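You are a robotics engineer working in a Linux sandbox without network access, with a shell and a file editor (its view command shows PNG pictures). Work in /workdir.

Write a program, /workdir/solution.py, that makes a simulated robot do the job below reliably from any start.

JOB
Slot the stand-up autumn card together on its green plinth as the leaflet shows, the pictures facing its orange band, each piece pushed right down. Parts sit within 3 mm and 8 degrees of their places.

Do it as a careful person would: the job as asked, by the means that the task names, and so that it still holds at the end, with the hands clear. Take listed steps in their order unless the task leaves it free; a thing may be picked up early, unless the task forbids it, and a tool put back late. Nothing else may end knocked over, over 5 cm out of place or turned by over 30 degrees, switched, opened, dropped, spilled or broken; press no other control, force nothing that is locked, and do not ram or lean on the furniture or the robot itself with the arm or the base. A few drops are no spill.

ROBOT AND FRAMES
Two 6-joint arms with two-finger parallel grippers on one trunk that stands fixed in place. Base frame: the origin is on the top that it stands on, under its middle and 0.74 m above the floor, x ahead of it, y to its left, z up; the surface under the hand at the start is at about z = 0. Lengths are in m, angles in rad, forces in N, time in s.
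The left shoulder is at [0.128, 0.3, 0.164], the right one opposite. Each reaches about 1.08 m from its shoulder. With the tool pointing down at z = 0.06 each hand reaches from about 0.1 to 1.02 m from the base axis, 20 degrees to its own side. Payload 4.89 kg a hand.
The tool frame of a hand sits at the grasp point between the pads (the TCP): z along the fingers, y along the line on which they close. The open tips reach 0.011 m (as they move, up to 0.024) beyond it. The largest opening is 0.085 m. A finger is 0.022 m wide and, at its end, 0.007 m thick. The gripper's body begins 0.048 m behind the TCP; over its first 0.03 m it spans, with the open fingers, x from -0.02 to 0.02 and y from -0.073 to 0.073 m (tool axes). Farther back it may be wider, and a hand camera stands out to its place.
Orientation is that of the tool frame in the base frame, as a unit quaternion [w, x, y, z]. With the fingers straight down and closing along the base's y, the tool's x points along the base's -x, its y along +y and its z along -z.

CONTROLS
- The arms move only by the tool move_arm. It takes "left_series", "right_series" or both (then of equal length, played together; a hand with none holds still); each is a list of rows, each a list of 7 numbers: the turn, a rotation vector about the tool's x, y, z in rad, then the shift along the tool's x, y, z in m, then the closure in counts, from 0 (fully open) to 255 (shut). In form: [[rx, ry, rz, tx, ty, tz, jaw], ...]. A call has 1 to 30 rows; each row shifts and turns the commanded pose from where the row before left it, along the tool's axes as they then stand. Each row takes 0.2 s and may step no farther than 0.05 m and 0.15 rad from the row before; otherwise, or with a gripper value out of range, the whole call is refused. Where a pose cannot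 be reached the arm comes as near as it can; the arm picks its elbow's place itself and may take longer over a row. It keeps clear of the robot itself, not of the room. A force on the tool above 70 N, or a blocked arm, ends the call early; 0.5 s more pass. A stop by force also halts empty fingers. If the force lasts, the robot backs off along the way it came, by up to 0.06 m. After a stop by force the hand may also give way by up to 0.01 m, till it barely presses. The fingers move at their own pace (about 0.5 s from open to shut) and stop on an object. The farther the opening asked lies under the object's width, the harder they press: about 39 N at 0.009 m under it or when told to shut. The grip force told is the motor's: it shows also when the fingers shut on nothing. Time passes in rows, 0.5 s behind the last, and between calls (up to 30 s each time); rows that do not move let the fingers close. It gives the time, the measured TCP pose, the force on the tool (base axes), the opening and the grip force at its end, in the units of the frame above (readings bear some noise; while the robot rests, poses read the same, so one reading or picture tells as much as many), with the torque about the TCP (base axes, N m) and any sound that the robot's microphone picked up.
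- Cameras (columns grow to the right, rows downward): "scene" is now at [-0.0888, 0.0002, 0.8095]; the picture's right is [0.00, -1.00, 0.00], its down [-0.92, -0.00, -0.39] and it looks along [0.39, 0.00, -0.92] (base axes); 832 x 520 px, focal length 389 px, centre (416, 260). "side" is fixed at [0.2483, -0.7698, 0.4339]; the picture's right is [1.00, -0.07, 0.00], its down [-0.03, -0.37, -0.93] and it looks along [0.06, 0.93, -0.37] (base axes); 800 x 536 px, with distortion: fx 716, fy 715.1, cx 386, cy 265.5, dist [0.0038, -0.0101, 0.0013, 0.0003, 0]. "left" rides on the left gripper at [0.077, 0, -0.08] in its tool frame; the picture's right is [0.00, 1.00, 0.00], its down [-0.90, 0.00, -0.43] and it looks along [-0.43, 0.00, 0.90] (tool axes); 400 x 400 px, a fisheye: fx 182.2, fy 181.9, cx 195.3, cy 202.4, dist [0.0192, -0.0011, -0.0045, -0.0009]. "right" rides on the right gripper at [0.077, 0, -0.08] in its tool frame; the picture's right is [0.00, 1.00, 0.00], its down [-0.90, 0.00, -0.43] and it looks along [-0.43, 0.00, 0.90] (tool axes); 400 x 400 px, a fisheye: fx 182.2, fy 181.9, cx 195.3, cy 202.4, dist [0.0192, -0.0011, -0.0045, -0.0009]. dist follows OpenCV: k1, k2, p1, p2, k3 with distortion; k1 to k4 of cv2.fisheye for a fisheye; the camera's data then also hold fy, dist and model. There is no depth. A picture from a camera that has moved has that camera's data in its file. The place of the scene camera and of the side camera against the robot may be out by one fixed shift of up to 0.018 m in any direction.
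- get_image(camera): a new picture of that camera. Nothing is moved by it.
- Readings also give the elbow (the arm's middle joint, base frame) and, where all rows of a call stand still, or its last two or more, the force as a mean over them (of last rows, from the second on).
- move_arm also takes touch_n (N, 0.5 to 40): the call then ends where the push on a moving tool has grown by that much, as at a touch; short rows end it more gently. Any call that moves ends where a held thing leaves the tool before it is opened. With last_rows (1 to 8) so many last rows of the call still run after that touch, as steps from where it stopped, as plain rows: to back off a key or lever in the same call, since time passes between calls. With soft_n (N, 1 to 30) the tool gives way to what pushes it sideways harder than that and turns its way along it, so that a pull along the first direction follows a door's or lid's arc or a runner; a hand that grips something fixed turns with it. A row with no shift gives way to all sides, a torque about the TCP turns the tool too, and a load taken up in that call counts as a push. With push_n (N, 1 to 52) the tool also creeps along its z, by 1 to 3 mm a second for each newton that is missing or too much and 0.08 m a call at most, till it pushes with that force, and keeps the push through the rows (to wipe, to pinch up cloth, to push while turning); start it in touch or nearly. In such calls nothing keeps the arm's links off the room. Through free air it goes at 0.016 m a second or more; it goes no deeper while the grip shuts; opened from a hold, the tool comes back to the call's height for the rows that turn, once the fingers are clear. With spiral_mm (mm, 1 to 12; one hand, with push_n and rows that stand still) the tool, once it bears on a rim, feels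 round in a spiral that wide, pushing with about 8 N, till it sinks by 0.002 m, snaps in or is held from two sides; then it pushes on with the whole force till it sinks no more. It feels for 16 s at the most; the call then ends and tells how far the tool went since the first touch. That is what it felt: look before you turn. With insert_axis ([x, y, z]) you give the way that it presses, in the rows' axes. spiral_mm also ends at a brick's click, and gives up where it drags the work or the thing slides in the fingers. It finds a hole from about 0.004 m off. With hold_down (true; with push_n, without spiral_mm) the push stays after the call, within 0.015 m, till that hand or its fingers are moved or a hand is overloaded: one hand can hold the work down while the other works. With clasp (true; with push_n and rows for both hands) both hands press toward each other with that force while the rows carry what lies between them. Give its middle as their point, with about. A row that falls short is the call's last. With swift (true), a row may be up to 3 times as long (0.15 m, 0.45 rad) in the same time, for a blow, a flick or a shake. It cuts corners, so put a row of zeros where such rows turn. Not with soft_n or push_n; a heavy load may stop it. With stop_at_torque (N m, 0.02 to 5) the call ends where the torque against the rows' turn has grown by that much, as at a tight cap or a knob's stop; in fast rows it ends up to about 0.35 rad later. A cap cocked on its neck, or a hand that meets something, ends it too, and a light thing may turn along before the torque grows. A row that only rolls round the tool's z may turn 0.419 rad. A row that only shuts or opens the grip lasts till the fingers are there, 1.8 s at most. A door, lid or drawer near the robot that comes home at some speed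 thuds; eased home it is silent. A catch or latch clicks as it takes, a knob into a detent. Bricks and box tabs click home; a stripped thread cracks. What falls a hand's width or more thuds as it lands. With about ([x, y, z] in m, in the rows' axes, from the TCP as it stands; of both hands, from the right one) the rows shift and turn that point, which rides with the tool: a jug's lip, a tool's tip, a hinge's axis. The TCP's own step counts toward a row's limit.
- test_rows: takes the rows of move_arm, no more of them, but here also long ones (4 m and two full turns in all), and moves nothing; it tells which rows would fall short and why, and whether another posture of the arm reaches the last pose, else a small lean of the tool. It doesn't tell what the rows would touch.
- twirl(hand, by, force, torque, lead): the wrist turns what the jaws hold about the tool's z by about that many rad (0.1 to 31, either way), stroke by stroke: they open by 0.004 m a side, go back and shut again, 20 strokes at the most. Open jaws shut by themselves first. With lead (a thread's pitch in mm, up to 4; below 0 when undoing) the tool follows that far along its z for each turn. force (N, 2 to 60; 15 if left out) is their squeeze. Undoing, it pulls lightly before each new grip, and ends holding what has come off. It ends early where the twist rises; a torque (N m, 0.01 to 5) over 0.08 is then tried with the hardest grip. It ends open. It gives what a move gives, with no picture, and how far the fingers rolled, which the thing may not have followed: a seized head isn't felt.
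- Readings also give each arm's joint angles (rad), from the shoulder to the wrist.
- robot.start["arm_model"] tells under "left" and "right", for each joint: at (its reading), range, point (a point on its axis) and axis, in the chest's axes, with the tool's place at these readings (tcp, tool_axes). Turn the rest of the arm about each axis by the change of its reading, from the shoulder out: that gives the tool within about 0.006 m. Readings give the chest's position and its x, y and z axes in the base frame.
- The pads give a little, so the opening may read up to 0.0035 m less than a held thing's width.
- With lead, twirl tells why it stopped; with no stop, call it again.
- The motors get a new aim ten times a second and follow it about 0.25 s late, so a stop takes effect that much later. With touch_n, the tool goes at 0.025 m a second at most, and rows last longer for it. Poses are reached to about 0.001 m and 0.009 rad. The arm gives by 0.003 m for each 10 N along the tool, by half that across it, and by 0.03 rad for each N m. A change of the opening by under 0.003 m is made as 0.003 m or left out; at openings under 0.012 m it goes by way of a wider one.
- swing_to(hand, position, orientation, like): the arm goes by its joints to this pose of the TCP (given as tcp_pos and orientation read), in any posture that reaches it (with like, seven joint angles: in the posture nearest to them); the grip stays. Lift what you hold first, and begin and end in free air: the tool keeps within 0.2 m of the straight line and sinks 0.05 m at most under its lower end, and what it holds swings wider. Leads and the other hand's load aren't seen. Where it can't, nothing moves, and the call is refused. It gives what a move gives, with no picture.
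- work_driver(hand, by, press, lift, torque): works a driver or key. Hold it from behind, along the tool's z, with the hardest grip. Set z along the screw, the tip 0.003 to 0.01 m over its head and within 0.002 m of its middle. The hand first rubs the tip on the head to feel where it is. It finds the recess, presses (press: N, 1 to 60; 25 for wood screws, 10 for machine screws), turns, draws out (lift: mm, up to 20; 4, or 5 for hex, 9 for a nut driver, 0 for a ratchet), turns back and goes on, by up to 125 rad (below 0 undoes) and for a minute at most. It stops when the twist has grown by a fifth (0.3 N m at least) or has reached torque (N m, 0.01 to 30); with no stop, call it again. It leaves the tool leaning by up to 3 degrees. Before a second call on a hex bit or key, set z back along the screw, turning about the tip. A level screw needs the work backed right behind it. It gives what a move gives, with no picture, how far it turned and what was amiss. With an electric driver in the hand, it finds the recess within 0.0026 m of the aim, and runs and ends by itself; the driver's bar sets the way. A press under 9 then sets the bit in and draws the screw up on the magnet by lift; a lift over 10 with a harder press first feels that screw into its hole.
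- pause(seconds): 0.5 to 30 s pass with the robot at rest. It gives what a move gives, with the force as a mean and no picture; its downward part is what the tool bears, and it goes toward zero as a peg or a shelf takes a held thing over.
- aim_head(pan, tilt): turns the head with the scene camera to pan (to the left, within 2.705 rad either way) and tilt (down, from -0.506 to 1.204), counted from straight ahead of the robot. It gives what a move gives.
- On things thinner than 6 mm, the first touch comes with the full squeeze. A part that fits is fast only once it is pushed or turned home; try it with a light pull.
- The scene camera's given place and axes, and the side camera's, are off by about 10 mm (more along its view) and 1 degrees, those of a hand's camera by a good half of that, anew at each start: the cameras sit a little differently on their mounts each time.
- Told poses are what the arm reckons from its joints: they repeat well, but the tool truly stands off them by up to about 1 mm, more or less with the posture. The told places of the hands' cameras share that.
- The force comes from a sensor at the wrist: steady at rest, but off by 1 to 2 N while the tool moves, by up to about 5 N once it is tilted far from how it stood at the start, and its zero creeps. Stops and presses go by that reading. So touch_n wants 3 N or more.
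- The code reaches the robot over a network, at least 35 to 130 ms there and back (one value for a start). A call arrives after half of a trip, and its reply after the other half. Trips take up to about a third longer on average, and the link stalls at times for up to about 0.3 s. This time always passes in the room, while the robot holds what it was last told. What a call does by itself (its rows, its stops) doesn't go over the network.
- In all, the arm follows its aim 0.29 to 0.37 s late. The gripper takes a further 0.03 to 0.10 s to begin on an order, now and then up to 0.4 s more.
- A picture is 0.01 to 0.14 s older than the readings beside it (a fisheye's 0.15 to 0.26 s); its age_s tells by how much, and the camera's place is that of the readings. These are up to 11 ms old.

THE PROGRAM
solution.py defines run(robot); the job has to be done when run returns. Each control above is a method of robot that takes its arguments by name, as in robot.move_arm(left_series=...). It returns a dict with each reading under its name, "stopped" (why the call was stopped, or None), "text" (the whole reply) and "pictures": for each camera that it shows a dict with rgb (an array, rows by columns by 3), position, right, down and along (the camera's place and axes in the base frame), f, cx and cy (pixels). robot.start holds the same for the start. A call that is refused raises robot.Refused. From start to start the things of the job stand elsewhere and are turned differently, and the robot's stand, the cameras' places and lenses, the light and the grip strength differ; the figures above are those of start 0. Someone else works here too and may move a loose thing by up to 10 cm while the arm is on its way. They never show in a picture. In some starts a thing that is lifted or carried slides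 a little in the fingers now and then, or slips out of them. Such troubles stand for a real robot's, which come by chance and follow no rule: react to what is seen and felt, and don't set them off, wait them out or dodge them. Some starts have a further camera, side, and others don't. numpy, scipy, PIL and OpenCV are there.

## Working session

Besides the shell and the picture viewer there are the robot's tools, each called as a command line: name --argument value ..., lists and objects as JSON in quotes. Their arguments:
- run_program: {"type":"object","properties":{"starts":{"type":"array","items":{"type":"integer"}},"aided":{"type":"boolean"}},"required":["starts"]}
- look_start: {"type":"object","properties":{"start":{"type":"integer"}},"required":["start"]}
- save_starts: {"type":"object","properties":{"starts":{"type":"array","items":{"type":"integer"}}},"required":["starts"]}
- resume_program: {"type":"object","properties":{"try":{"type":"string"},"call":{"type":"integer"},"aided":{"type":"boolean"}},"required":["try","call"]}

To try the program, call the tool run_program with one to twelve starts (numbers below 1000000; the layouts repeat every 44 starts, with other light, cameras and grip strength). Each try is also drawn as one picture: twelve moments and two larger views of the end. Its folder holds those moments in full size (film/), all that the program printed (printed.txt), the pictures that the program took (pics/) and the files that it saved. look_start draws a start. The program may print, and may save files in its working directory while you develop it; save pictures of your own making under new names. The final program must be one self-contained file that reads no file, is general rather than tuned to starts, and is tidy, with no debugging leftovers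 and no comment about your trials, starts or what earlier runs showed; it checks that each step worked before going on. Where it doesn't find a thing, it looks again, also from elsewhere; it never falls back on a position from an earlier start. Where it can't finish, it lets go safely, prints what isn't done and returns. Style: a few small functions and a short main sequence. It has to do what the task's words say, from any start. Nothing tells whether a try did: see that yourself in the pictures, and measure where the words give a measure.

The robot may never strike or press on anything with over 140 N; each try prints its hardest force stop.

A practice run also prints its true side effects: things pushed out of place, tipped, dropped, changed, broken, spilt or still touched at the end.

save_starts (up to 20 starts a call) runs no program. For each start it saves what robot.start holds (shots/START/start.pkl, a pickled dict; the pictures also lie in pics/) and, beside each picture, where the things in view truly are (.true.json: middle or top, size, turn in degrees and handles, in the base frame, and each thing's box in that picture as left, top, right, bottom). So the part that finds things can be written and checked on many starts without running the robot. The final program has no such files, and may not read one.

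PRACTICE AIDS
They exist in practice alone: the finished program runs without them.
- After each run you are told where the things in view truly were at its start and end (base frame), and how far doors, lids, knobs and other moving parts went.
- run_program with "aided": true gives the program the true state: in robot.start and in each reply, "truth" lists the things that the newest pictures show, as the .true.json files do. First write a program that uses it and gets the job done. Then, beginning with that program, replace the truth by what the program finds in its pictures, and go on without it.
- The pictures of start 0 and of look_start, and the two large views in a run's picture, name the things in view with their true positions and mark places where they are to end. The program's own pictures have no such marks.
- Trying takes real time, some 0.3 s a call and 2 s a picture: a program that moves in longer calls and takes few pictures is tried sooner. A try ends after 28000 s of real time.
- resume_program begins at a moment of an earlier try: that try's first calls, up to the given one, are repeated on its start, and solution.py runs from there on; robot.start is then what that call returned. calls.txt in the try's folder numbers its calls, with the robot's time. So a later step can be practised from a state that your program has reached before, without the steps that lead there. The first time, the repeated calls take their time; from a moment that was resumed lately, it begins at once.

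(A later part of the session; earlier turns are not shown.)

run_program --starts '[9,14,17,22]' --aided true

```text
start 9: the program ran to its end; ended at 1553 s after 842 calls; force stops 0; side effects: none; picture: runs/017_start9/film.png
truly, at the start (base frame, m): green slotted plinth middle [0.235, -0.032, 0.007], turned 164.0 degrees; yellow birch leaf cut-out middle [0.346, -0.232, 0.046], turned -82.0 degrees; red maple leaf cut-out middle [0.246, 0.244, 0.044], turned -111.0 degrees; green beech leaf cut-out middle [0.356, -0.307, 0.047], turned -82.0 degrees; acorn cut-out middle [0.207, -0.251, 0.029], turned -82.0 degrees; acorn cut-out middle [0.287, -0.317, 0.029], turned -82.0 degrees; pumpkin cut-out middle [0.278, 0.328, 0.031], turned -111.0 degrees; toadstool cut-out middle [0.277, -0.242, 0.031], turned -82.0 degrees; woodgrain backdrop middle [0.43, 0.221, 0.053], turned -111.0 degrees; tree panel middle [0.396, 0.294, 0.063], turned -111.0 degrees; tree panel middle [0.359, 0.2, 0.063], turned -111.0 degrees; greeting banner middle [0.318, 0.264, 0.02], turned -111.0 degrees; leaflet middle [0.613, -0.137, 0.133], turned -89.0 degrees; blue birch mask middle [0.446, -0.418, 0.016], turned -65.0 degrees; small slotted holder middle [0.281, -0.278, 0.008], turned -82.0 degrees; blue large acorn mask middle [0.388, -0.438, 0.016], turned -105.0 degrees
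truly, at the end (base frame, m): green slotted plinth middle [0.235, -0.032, 0.007], turned 164.0 degrees; yellow birch leaf cut-out middle [0.346, -0.232, 0.046], turned -82.0 degrees; red maple leaf cut-out middle [0.246, 0.244, 0.044], turned -111.0 degrees; green beech leaf cut-out middle [0.356, -0.308, 0.047], turned -82.0 degrees; acorn cut-out middle [0.207, -0.251, 0.029], turned -82.0 degrees; acorn cut-out middle [0.316, -0.005, 0.038], turned -122.0 degrees; pumpkin cut-out middle [0.278, 0.328, 0.031], turned -111.0 degrees; toadstool cut-out middle [0.277, -0.242, 0.031], turned -82.0 degrees; woodgrain backdrop middle [0.43, 0.221, 0.053], turned -111.0 degrees; tree panel middle [0.396, 0.294, 0.063], turned -111.0 degrees; tree panel middle [0.359, 0.2, 0.063], turned -111.0 degrees; greeting banner middle [0.318, 0.264, 0.02], turned -111.0 degrees; large slotted holder middle [0.346, 0.253, 0.008], turned -111.0 degrees; small slotted holder middle [0.281, -0.278, 0.008], turned -82.0 degrees; leaflet middle [0.613, -0.137, 0.133], turned -89.0 degrees
test drop of the acorn
the right arm did not arrive: stopped in row 6 (right hand): the held thing left the tool; the commanded pose is now the measured one
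the right arm did not arrive: stopped in row 3 (right hand): the held thing left the tool; the commanded pose is now the measured one
the right arm did not arrive: stopped in row 3 (right hand): the held thing left the tool; the commanded pose is now the measured one
the right arm did not arrive: stopped in row 3 (right hand): the held thing left the tool; the commanded pose is now the measured one
the right arm did not arrive: stopped in row 3 (right hand): the held thing left the tool; the commanded pose is now the measured one
the right arm did not arrive: stopped in row 3 (right hand): the held thing left the tool; the commanded pose is now the measured one
the right arm did not arrive: stopped in row 3 (right hand): the held thing left the tool; the commanded pose is now the measured one
the right arm did not arrive: stopped in row 3 (right hand): the held thing left the tool; the commanded pose is now the measured one
the left arm did not arrive: stopped in row 19 (left hand): the held thing left the tool; the commanded pose is now the measured one

start 14: the program ran to its end; ended at 343 s after 209 calls; force stops 0; side effects: none; picture: runs/017_start14/film.png
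truly, at the start (base frame, m): green slotted plinth middle [0.297, 0.028, 0.007], turned 22.0 degrees; yellow birch leaf cut-out middle [0.272, -0.196, 0.046], turned -109.0 degrees; red maple leaf cut-out middle [0.227, 0.232, 0.044], turned -72.0 degrees; green beech leaf cut-out middle [0.247, -0.268, 0.047], turned -109.0 degrees; acorn cut-out middle [0.139, -0.151, 0.029], turned -109.0 degrees; acorn cut-out middle [0.181, -0.245, 0.029], turned -109.0 degrees; pumpkin cut-out middle [0.2, 0.317, 0.031], turned -72.0 degrees; toadstool cut-out middle [0.205, -0.173, 0.031], turned -109.0 degrees; woodgrain backdrop middle [0.385, 0.33, 0.053], turned -72.0 degrees; tree panel middle [0.313, 0.365, 0.063], turned -72.0 degrees; tree panel middle [0.343, 0.27, 0.063], turned -72.0 degrees; greeting banner middle [0.271, 0.293, 0.02], turned -72.0 degrees; leaflet middle [0.558, -0.019, 0.133], turned -89.0 degrees; large slotted holder middle [0.299, 0.302, 0.008], turned -72.0 degrees; blue birch mask middle [0.396, -0.368, 0.016], turned -65.0 degrees
truly, at the end (base frame, m): green slotted plinth middle [0.297, 0.028, 0.007], turned 22.0 degrees; yellow birch leaf cut-out middle [0.271, -0.196, 0.046], turned -109.0 degrees; red maple leaf cut-out middle [0.227, 0.232, 0.044], turned -72.0 degrees; green beech leaf cut-out middle [0.247, -0.268, 0.047], turned -109.0 degrees; acorn cut-out middle [0.28, -0.049, 0.038], turned -28.0 degrees; acorn cut-out middle [0.249, -0.043, 0.028], turned 22.0 degrees; pumpkin cut-out middle [0.2, 0.317, 0.031], turned -72.0 degrees; toadstool cut-out middle [0.205, -0.173, 0.031], turned -109.0 degrees; woodgrain backdrop middle [0.385, 0.33, 0.053], turned -72.0 degrees; tree panel middle [0.313, 0.365, 0.063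], turned -72.0 degrees; tree panel middle [0.343, 0.27, 0.063], turned -72.0 degrees; greeting banner middle [0.271, 0.293, 0.02], turned -72.0 degrees; small slotted holder middle [0.194, -0.207, 0.008], turned -109.0 degrees; leaflet middle [0.558, -0.019, 0.133], turned -89.0 degrees; blue large acorn mask middle [0.338, -0.388, 0.016], turned -105.0 degrees; stamped card panel middle [0.21, -0.42, 0.024], turned -90.0 degrees
test drop of the acorn

start 17: the program ran to its end; ended at 2607 s after 1423 calls; force stops 0; side effects: none; picture: runs/017_start17/film.png
truly, at the start (base frame, m): green slotted plinth middle [0.292, -0.01, 0.007], turned 25.0 degrees; yellow birch leaf cut-out middle [0.329, -0.197, 0.046], turned -90.0 degrees; red maple leaf cut-out middle [0.189, 0.229, 0.044], turned -98.0 degrees; green beech leaf cut-out middle [0.329, -0.273, 0.047], turned -90.0 degrees; acorn cut-out middle [0.189, -0.197, 0.029], turned -90.0 degrees; acorn cut-out middle [0.259, -0.273, 0.029], turned -90.0 degrees; pumpkin cut-out middle [0.201, 0.318, 0.031], turned -98.0 degrees; toadstool cut-out middle [0.259, -0.197, 0.031], turned -90.0 degrees; woodgrain backdrop middle [0.373, 0.249, 0.053], turned -98.0 degrees; tree panel middle [0.323, 0.312, 0.063], turned -98.0 degrees; tree panel middle [0.31, 0.213, 0.063], turned -98.0 degrees; greeting banner middle [0.254, 0.265, 0.02], turned -98.0 degrees; leaflet middle [0.546, 0.0, 0.133], turned -88.0 degrees; large slotted holder middle [0.284, 0.261, 0.008], turned -98.0 degrees; blue birch mask middle [0.396, -0.368, 0.016], turned -65.0 degrees; small slotted holder middle [0.259, -0.233, 0.008], turned -90.0 degrees
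truly, at the end (base frame, m): green slotted plinth middle [0.292, -0.01, 0.007], turned 25.0 degrees; yellow birch leaf cut-out middle [0.328, -0.197, 0.046], turned -90.0 degrees; red maple leaf cut-out middle [0.189, 0.229, 0.044], turned -98.0 degrees; green beech leaf cut-out middle [0.328, -0.273, 0.047], turned -90.0 degrees; acorn cut-out middle [0.377, -0.021, 0.028], turned 25.0 degrees; acorn cut-out middle [0.246, -0.083, 0.028], turned 25.0 degrees; pumpkin cut-out middle [0.216, 0.091, 0.002], turned 146.0 degrees; toadstool cut-out middle [0.258, -0.197, 0.031], turned -90.0 degrees; woodgrain backdrop middle [0.373, 0.249, 0.053], turned -98.0 degrees; tree panel middle [0.323, 0.312, 0.063], turned -98.0 degrees; tree panel middle [0.31, 0.213, 0.063], turned -98.0 degrees; greeting banner middle [0.254, 0.265, 0.02], turned -98.0 degrees; blue birch mask middle [0.396, -0.368, 0.016], turned -65.0 degrees; blue large acorn mask middle [0.338, -0.388, 0.016], turned -105.0 degrees; blue beech mask middle [0.39, -0.416, 0.016], turned -80.0 degrees; blue small acorn mask middle [0.336, -0.448, 0.016], turned -80.0 degrees
the right arm did not arrive: out of reach
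test drop of the acorn
the acorn is not in the right hand
test drop of the pumpkin
the pumpkin is not in the left hand
the pumpkin is not in the left hand
the left arm did not arrive: stopped in row 3 (left hand): the held thing left the tool; the commanded pose is now the measured one
the pumpkin is not in the left hand
the pumpkin is not in the left hand
the pumpkin is not in the left hand
the pumpkin is not in the left hand
the pumpkin is not in the left hand
the pumpkin is not in the left hand
the pumpkin is not in the left hand
the pumpkin is not in the left hand
the pumpkin is not in the left hand
Not fitted: pumpkin, toadstool, birch, maple, beech, backdrop, tree, tree, banner.

start 22: the program ran to its end; ended at 292 s after 173 calls; force stops 0; side effects: none; picture: runs/017_start22/film.png
truly, at the start (base frame, m): green slotted plinth middle [0.262, -0.092, 0.007], turned 156.0 degrees; yellow birch leaf cut-out middle [0.439, -0.269, 0.046], turned -91.0 degrees; red maple leaf cut-out middle [0.256, 0.157, 0.044], turned -94.0 degrees; green beech leaf cut-out middle [0.438, -0.345, 0.047], turned -91.0 degrees; acorn cut-out middle [0.299, -0.266, 0.029], turned -91.0 degrees; acorn cut-out middle [0.368, -0.343, 0.029], turned -91.0 degrees; pumpkin cut-out middle [0.263, 0.247, 0.031], turned -94.0 degrees; toadstool cut-out middle [0.369, -0.267, 0.031], turned -91.0 degrees; woodgrain backdrop middle [0.439, 0.189, 0.053], turned -94.0 degrees; tree panel middle [0.385, 0.249, 0.063], turned -94.0 degrees; tree panel middle [0.378, 0.149, 0.063], turned -94.0 degrees; greeting banner middle [0.319, 0.198, 0.02], turned -94.0 degrees; large slotted holder middle [0.349, 0.196, 0.008], turned -94.0 degrees; leaflet middle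 [0.591, -0.094, 0.133], turned -92.0 degrees; blue birch mask middle [0.446, -0.468, 0.016], turned -65.0 degrees; small slotted holder middle [0.369, -0.303, 0.008], turned -91.0 degrees
truly, at the end (base frame, m): green slotted plinth middle [0.262, -0.092, 0.007], turned 156.0 degrees; yellow birch leaf cut-out middle [0.44, -0.269, 0.046], turned -91.0 degrees; red maple leaf cut-out middle [0.256, 0.157, 0.044], turned -94.0 degrees; green beech leaf cut-out middle [0.438, -0.345, 0.047], turned -91.0 degrees; acorn cut-out middle [0.345, -0.142, 0.038], turned 84.0 degrees; acorn cut-out middle [0.368, -0.343, 0.029], turned -91.0 degrees; pumpkin cut-out middle [0.263, 0.247, 0.031], turned -94.0 degrees; toadstool cut-out middle [0.37, -0.267, 0.031], turned -91.0 degrees; woodgrain backdrop middle [0.439, 0.189, 0.053], turned -94.0 degrees; tree panel middle [0.385, 0.249, 0.063], turned -94.0 degrees; tree panel middle [0.378, 0.149, 0.063], turned -94.0 degrees; greeting banner middle [0.319, 0.198, 0.02], turned -94.0 degrees; leaflet middle [0.591, -0.094, 0.133], turned -92.0 degrees; small slotted holder middle [0.369, -0.303, 0.008], turned -91.0 degrees; blue birch mask middle [0.446, -0.468, 0.016], turned -65.0 degrees; blue large acorn mask middle [0.388, -0.488, 0.016], turned -105.0 degrees
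the right arm did not arrive: stopped in row 25 (right hand): the held thing left the tool; the commanded pose is now the measured one
```

```bash
cd /workdir; ls; ls runs | tail -8; for s in 14 22; do echo == $s; tail -25 runs/017_start$s/notes.txt | cut -c1-220; done
```

```text
pics
runs
shots
solution.py
start0
work
016_start22
016_start23
016_start25
016_start9
017_start14
017_start17
017_start22
017_start9
== 14
    attempt(robot, assemble, bench)
    ~~~~~~~^^^^^^^^^^^^^^^^^^^^^^^^
  File "solution.py", line 1645, in attempt
    step(bench)
    ~~~~^^^^^^^
  File "solution.py", line 1615, in assemble
    advance(bench, piece)
    ~~~~~~~^^^^^^^^^^^^^^
  File "solution.py", line 1566, in advance
    take(bench, arm, piece, grip)
    ~~~~^^^^^^^^^^^^^^^^^^^^^^^^^
  File "solution.py", line 1335, in take
    board_in(bench, view, piece.board)
    ~~~~~~~~^^^^^^^^^^^^^^^^^^^^^^^^^^
  File "solution.py", line 1713, in board_in
    finally: note('  see',G['n'],board.name,fit_board(view,board,board.pose,bench.standing(),(1.5,))[1],np.array(table_values(np.linalg.inv(old)@board.pose))*[1e3,1e3,57.3])
                                            ~~~~~~~~~^^^^^^^^^^^^^^^^^^^^^^^^^^^^^^^^^^^^^^^^^^^^^^^
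  File "solution.py", line 671, in fit_board
    sight = board_sight(view, board, pose, things)
  File "solution.py", line 666, in board_sight
    return view, marks[view.sees(apply(pose, marks[None, :, :3]), view.depths(things))[0]]
                                             ~~~~~^^^^^^^^^^^^^
IndexError: too many indices for array: array is 1-dimensional, but 2 were indexed

 343.4 END 209 1
== 22
    attempt(robot, assemble, bench)
    ~~~~~~~^^^^^^^^^^^^^^^^^^^^^^^^
  File "solution.py", line 1645, in attempt
    step(bench)
    ~~~~^^^^^^^
  File "solution.py", line 1615, in assemble
    advance(bench, piece)
    ~~~~~~~^^^^^^^^^^^^^^
  File "solution.py", line 1566, in advance
    take(bench, arm, piece, grip)
    ~~~~^^^^^^^^^^^^^^^^^^^^^^^^^
  File "solution.py", line 1335, in take
    board_in(bench, view, piece.board)
    ~~~~~~~~^^^^^^^^^^^^^^^^^^^^^^^^^^
  File "solution.py", line 1713, in board_in
    finally: note('  see',G['n'],board.name,fit_board(view,board,board.pose,bench.standing(),(1.5,))[1],np.array(table_values(np.linalg.inv(old)@board.pose))*[1e3,1e3,57.3])
                                            ~~~~~~~~~^^^^^^^^^^^^^^^^^^^^^^^^^^^^^^^^^^^^^^^^^^^^^^^
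  File "solution.py", line 671, in fit_board
    sight = board_sight(view, board, pose, things)
  File "solution.py", line 666, in board_sight
    return view, marks[view.sees(apply(pose, marks[None, :, :3]), view.depths(things))[0]]
                                             ~~~~~^^^^^^^^^^^^^
IndexError: too many indices for array: array is 1-dimensional, but 2 were indexed

 291.8 END 173 0
```

```bash
cd /workdir/work; wc -l src/*.py; cat src/h_fit.py src/i_run.py
```

```text
   89 src/a_geo.py
  103 src/b_kit.py
   96 src/c_kin.py
  245 src/d_arm.py
  246 src/e_see.py
  168 src/f_find.py
  193 src/f_loose.py
  166 src/g_plan.py
  268 src/h_fit.py
   89 src/i_run.py
 1663 total


# ---------------------------------------------------------------- handling the pieces

def holds(arm):
    return arm.read("gripper_force") > 3 and 0.001 < arm.read("grip_width") - arm.opening < 0.009


def check_hold(arm):
    if not holds(arm):
        raise Trouble(f"the {arm.piece.name} is not in the {arm.side} hand")


def flattened(grip):
    """The tool's pose on a piece once the fingers have pressed it flat between them."""
    z = unit(grip[:3, 2] * [1, 0, 1])
    return axes_frame(grip[:3, 3] * [1, 0, 1], np.cross(np.sign(grip[1, 1]) * Y, z), z)


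def rise(arm, by):
    arm.go(moved(arm.pose, by * Z), 0.02)


def take(bench, arm, piece, grip):
    """Takes a standing piece by its top and lifts it."""
    arm.opening = AJAR
    poses = [moved(piece.pose @ frame(y * Y) @ grip, z * Z) for z in (0.07, 0.1, 0.14) for y in (-0.05, 0.05, 0)]
    view = visit(bench, arm, next((pose for pose in poses if is_free(bench, arm, pose)), poses[-1]))
    board_in(bench, view, piece.board)
    score = match([Sight(bench, view, piece)], piece, piece.pose[None])[0]
    note("  shows", piece.name, score)
    if score < 3:
        piece.leave()
        raise Trouble(f"the {piece.name} is not where it was")
    travel(bench, arm, piece.pose @ frame((depth_of(piece) + 0.012) * Z) @ grip, piece.pose @ grip)
    if arm.feel(piece.pose @ grip, stride=0.004):
        piece.leave()
        raise Trouble(f"the fingers met something on their way to the {piece.name}")
    arm.grip(SHUT)
    arm.piece, arm.hold = piece, flattened(np.linalg.inv(piece.pose) @ arm.pose)
    piece.leave()
    check_hold(arm)
    rise(arm, 0.04)
    check_hold(arm)


def hover(bench, arm, board, place, entry):
    """Brings the held piece over its place, and looks where the board now is."""
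    for _ in range(3):
        before = board.pose
        goal = before @ place @ arm.hold
        view = visit(bench, arm, moved(goal, (entry + 0.03 - place[2, 3]) * Z), goal)
        check_hold(arm)
        if distance(before, board_in(bench, view, board)) < 0.008:
            break
    return view


def set_over(arm, goal, height):
    for _ in range(2):
        arm.go(moved(goal @ arm.hold, height * Z), 0.01)


def lower(arm, goal, height=-0.006, force=6):
    """Lowers the held piece toward this height over the goal till it touches. Returns the height reached."""
    arm.feel(moved(goal @ arm.hold, height * Z), force)
    check_hold(arm)
    note("  lower", arm.piece.name, (arm.pose[2, 3] - (goal @ arm.hold)[2, 3]) * 1e3)
    return arm.pose[2, 3] - (goal @ arm.hold)[2, 3]


def rub(arm, goal, height, axis=1):
    """Rubs the held piece to and fro on what stopped it at this height, so that it finds its slot."""
    pressed = moved(goal @ arm.hold, (height - 0.0025) * Z)
    arm.play([moved(pressed, goal[:3, axis] * 0.002 * np.sin(turn)) for turn in np.linspace(0, 2 * np.pi, 17)])


def sag(arm, spot, height):
    """How far the held piece has slid down in the fingers, felt by setting its foot on a spot of known height."""
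    set_over(arm, spot, height + 0.012)
    slid = lower(arm, spot, height - 0.006, 4) - height
    rise(arm, 0.02)
    return slid


def slot_in(bench, arm, board, place):
    """Pushes the held piece right down into a slot or groove. Returns whether it went in."""
    lead = board.top - place[2, 3]
    for shift in (0, 0, 0.002, -0.002):
        hover(bench, arm, board, place, board.top)
        goal = board.pose @ place @ frame(shift * X)
        set_over(arm, goal, lead + 0.012)
        first = last = lower(arm, goal)
        if first > 0.0015:
            rub(arm, goal, first)
            last = lower(arm, goal, force=10)
        if abs(last) < 0.0015 or first - last > lead - 0.0015:
            return True
        rise(arm, lead + 0.012)
        arm.hold = moved(arm.hold, sag(arm, goal @ frame(0.006 * Y), lead) * Z)
    return False


def work_down(arm, goal, height, enough):
    """Lowers the held piece toward a height over the goal, rubbing where it sticks. Returns whether it got far enough."""
    reached = lower(arm, goal, height, 8)
    for axis in (0, 1, 0, 1):
        if reached > enough:
            rub(arm, goal, reached, axis)
            reached = lower(arm, goal, height, 12)
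    return reached <= enough


def cross_lap(bench, arm, piece):
    """Slides the held piece down into the slots of those that it crosses. Returns whether it went home."""
    plinth, backdrop = bench.plinth, next(piece for piece in bench.pieces if piece.name == "backdrop")
    lead, meet = piece.entry - piece.goal[2, 3], piece.entry
    if piece.name == "tree":
        meet = 0.064
        hover(bench, arm, plinth, piece.goal, piece.entry)
        if abs(sag(arm, plinth.pose @ moved(piece.goal, 0.01 * Y - piece.goal[0, 3] / 8 * X), lead)) > 0.002:
            return False
    view = hover(bench, arm, plinth, piece.goal, piece.entry)
    lean = locate(bench, backdrop, [(view, plinth.pose)], 0)[1]
    note("  lean", np.degrees(lean))
    goal, aim = plinth.pose @ piece.goal, plinth.pose @ moved(piece.goal, -lean * (meet - 0.009) * Y)
    caught = meet - piece.goal[2, 3] - 0.008
    set_over(arm, aim, lead + 0.012)
    if work_down(arm, aim, caught, caught + 0.002):
        arm.feel(moved(goal @ arm.hold, (caught - 0.002) * Z), 10, 0.001)
        if work_down(arm, goal, -0.006, 0.009):
            return True
    arm.go(moved(goal @ arm.hold, (lead + 0.02) * Z), 0.004)
    return False


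def fit_in(bench, arm, piece):
    """Puts the held piece into its place on the plinth. Returns whether it went in."""
    if grip_room(bench, arm, arm.hold, [bench.plinth.pose @ piece.goal], bench.standing()) < TIGHT - 0.003:
        return False
    return slot_in(bench, arm, bench.plinth, piece.goal) if piece.goal[2, 3] == SEAT else cross_lap(bench, arm, piece)


def release(arm, board, place):
    piece = arm.piece
    arm.piece, piece.board, piece.place = None, board, place
    arm.grip(AJAR)
    rise(arm, depth_of(piece) + 0.015)


def stow(bench, arm):
    """Stands the held piece in a groove, if one is free, and looks where it is, so that it can be taken anew."""
    piece, spot = arm.piece, free_groove(bench, arm, arm.piece, arm.hold)
    if spot and slot_in(bench, arm, *spot):
        release(arm, *spot)
        views = [(view, board_in(bench, view, piece.board)) for view in views_round(bench, piece.pose, SLANTS)]
        piece.place = piece.place @ frame(locate(bench, piece, views, 0.012)[0] * X)


def pinch(bench, arm, piece, width, grip):
    """Takes a lying piece by its edges and lifts it."""
    arm.opening, tool = width + SPARE, piece.pose @ grip
    travel(bench, arm, tool @ frame(-0.04 * Z), tool)
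    arm.feel(tool @ frame(0.006 * Z), 4, 0.003)
    note("  pinch depth", between(tool, arm.pose)[1] * 1e3)
    arm.go(arm.pose @ frame((tip_reach(arm.opening) - tip_reach(width) - 0.0005) * Z))
    arm.grip(width - SQUEEZE)
    note("  pinch", width * 1e3, arm.read("grip_width") * 1e3, arm.read("gripper_force"), arm.read("contact_force"))
    arm.piece, arm.hold = piece, grip
    piece.leave()
    check_hold(arm)
    arm.go(arm.pose @ frame(-0.05 * Z), 0.01)
    check_hold(arm)


def hand_over(bench, giver):
    """Passes a pinched piece to the other hand, which takes it by its top."""
    piece, taker = giver.piece, bench.other(giver)
    pose, grip = meeting(bench, giver)
    taker.opening, before = 0.036, pose @ grip @ frame(-0.07 * Z)
    travel(bench, giver, pose @ giver.hold)
    go_round(bench, taker, before)
    look(giver)
    check_hold(giver)
    if not taker.feel(pose @ grip, stride=0.004):
        taker.grip(SHUT)
    note("  passed", taker.read("grip_width") * 1e3, taker.read("contact_force"), giver.read("contact_force"))
    if not holds(taker):
        taker.grip(0.036)
        taker.go(before)
        raise Trouble(f"the {taker.side} hand missed the {piece.name}")
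    giver.piece, taker.piece, taker.hold = None, piece, grip
    giver.grip(giver.opening + SQUEEZE + SPARE)
    look(giver)
    giver.go(giver.pose @ frame(-0.07 * Z), 0.02)
    go_round(bench, giver, resting_pose(giver.side, BEARINGS[0]))
    stow(bench, taker)


def drag(bench, arm, pose, shift, force):
    """Comes down with shut fingers on what is under this pose, and slides it along."""
    arm.opening = SHUT
    travel(bench, arm, moved(pose, 0.05 * Z), pose, moved(pose, shift))
    if arm.feel(moved(pose, -0.02 * Z), stride=0.003):
        arm.play(line_to(arm.pose, moved(arm.pose, shift), 0.002), push_n=force)
    rise(arm, 0.06)
    arm.grip(AJAR)


def slide_plinth(bench):
    """Draws the plinth away from the robot if the hands have no room to work at it. Returns whether it did."""
    plinth, best = bench.plinth, (tightest_step(bench, 0 * X), None)
    if best[0] > TIGHT:
        return False
    for length, way in itertools.product((0.04, 0.08, 0.12), unit(np.array([X, X + Y / 2, X - Y / 2]))):
        shift, there = length * way, moved(plinth.pose, length * way)
        if best[0] < 0.8 * ROOMY and there[0, 3] < 0.39 and not any(
                overlap(plinth, there, holder, holder.pose, 0.01) for holder in bench.holders):
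            spots = plinth.pose[:3, 3] + plinth.top * Z + np.outer((0.055, 0.03, 0), way)
            room, arm, pose = max((best_press(bench, [spot, spot + shift], bench.standing()) for spot in spots), key=FIRST)
            best = max(best, (min(room, tightest_step(bench, shift)), arm, pose, shift), key=FIRST)
    note("SLIDE", best[0] * 1e3, best[-1] is not None and best[-1] * 1e3)
    if best[1] is not None:
        drag(bench, *best[1:], 12)
        plinth.pose = moved(plinth.pose, best[-1])
    return best[1] is not None


def set_right(bench, piece):
    """Brings a piece that no grip can carry to its place into a better position, and looks for it anew if need be."""
    room, arm, grip = best_grip(bench, piece, [piece.pose])
    if room > TIGHT and free_groove(bench, arm, piece, grip):
        take(bench, arm, piece, grip)
        stow(bench, arm)
        return
    arms = givers(bench, piece)
    room, arm, width, grip = best_pinch(bench, arms, piece, piece.pose)
    note("PINCH", piece.name, room * 1e3, arm and arm.side)
    if room > -0.001:
        pinch(bench, arm, piece, width, grip)
    elif piece.board is bench.table:
        arm, pose, shift = best_drag(bench, arms, piece)
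        note("DRAG", piece.name, arm.side, shift * 1e3)
        drag(bench, arm, pose, shift, 6)
        piece.place = moved(piece.place, shift)
        piece.leave()
        find_fallen(bench, piece)
    else:
        raise Trouble(f"no hand can bring the {piece.name} to its place")


def advance(bench, piece):
    """Takes the next step that brings the piece toward its place on the plinth."""
    arm = next((arm for arm in bench.arms.values() if arm.piece), None)
    if arm is None:
        pair_up(bench)
        room, arm, grip = best_grip(bench, piece, [piece.pose, bench.plinth.pose @ piece.goal])
        note("PLAN", piece.name, arm.side, room * 1e3, np.arcsin(grip[0, 2]))
        if room > TIGHT:
            take(bench, arm, piece, grip)
        else:
            set_right(bench, piece)
    elif arm.opening != SHUT:
        hand_over(bench, arm)
    elif arm.piece is piece and fit_in(bench, arm, piece):
        release(arm, bench.plinth, piece.goal)
    else:
        stow(bench, arm)


# ---------------------------------------------------------------- the job

def lift_clear(bench):
    """Notes a piece that has left its hand, and lifts the hands clear of the kit."""
    for arm in bench.arms.values():
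        arm.reading = arm.robot.pause(seconds=0.5)
        if arm.piece and not holds(arm):
            arm.piece.lost, arm.piece = arm.pose @ np.linalg.inv(arm.hold), None
        if not arm.piece:
            arm.grip(max(arm.opening, AJAR))
        for height in (0.3, 0.24, 0.18):
            pose = moved(arm.pose, (height - arm.pose[2, 3]) * Z)
            if height > arm.pose[2, 3] and arm.stance(pose).leeway(bench, NOTHING) > 0:
                arm.go(pose)


def take_stock(bench):
    """Finds the boards and every piece, and checks those that are on the plinth."""
    lift_clear(bench)
    find_boards(bench)
    for arm in bench.arms.values():
        calibrate(bench, arm, bench.plinth)
    if any(piece.lost is None for piece in bench.missing):
        search_holders(bench)
    for arm, holder in itertools.product(bench.arms.values(), bench.holders):
        calibrate(bench, arm, holder)
    check_card(bench)
    for piece in bench.missing:
        find_fallen(bench, piece)


def assemble(bench):
    """Fits the remaining pieces in the leaflet's order."""
    if slide_plinth(bench):
        take_stock(bench)
    for piece in bench.pieces:
        for _ in range(12):
            if not piece.fitted:
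                advance(bench, piece)
        if not piece.fitted:
            raise Trouble(f"the {piece.name} did not go into its place")


def unfold(bench):
    """Draws both hands back from the leaflet and brings them to rest."""
    for arm in bench.arms.values():
        rise(arm, 0.38 - arm.pose[2, 3])
        arm.go(moved(arm.pose, min(0, 0.45 - arm.pose[0, 3]) * X))
    for arm in bench.arms.values():
        go_round(bench, arm, resting_pose(arm.side, BEARINGS[0]))


def withdraw(bench):
    """Sets down what a hand still holds, and brings both hands to rest."""
    for arm in bench.arms.values():
        if arm.piece:
            arm.feel(moved(arm.pose, -arm.pose[2, 3] * Z), stride=0.004)
            arm.piece = None
            arm.grip(arm.opening + AJAR)
    lift_clear(bench)
    for arm in sorted(bench.arms.values(), key=lambda arm: -overreach(arm, [arm.pose])):
        if arm.pose[2, 3] < 0.35:
            travel(bench, arm, resting_pose(arm.side, BEARINGS[0]))


def attempt(robot, step, bench):
    """Runs a step. Returns whether it worked."""
    try:
        step(bench)
    except (Trouble, robot.Refused) as trouble:
        print(trouble)
        note("TROUBLE", G["n"], trouble)
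        return False
    return True


def run(robot):
    bench = Bench(robot)
    attempt(robot, unfold, bench)
    for _ in range(16):
        if attempt(robot, take_stock, bench):
            if all(piece.fitted for piece in bench.pieces):
                break
            attempt(robot, assemble, bench)
    attempt(robot, withdraw, bench)
    left = [piece.name for piece in bench.pieces if not piece.fitted]
    print(f"Not fitted: {', '.join(left)}." if left else "The card stands on its plinth.")
```

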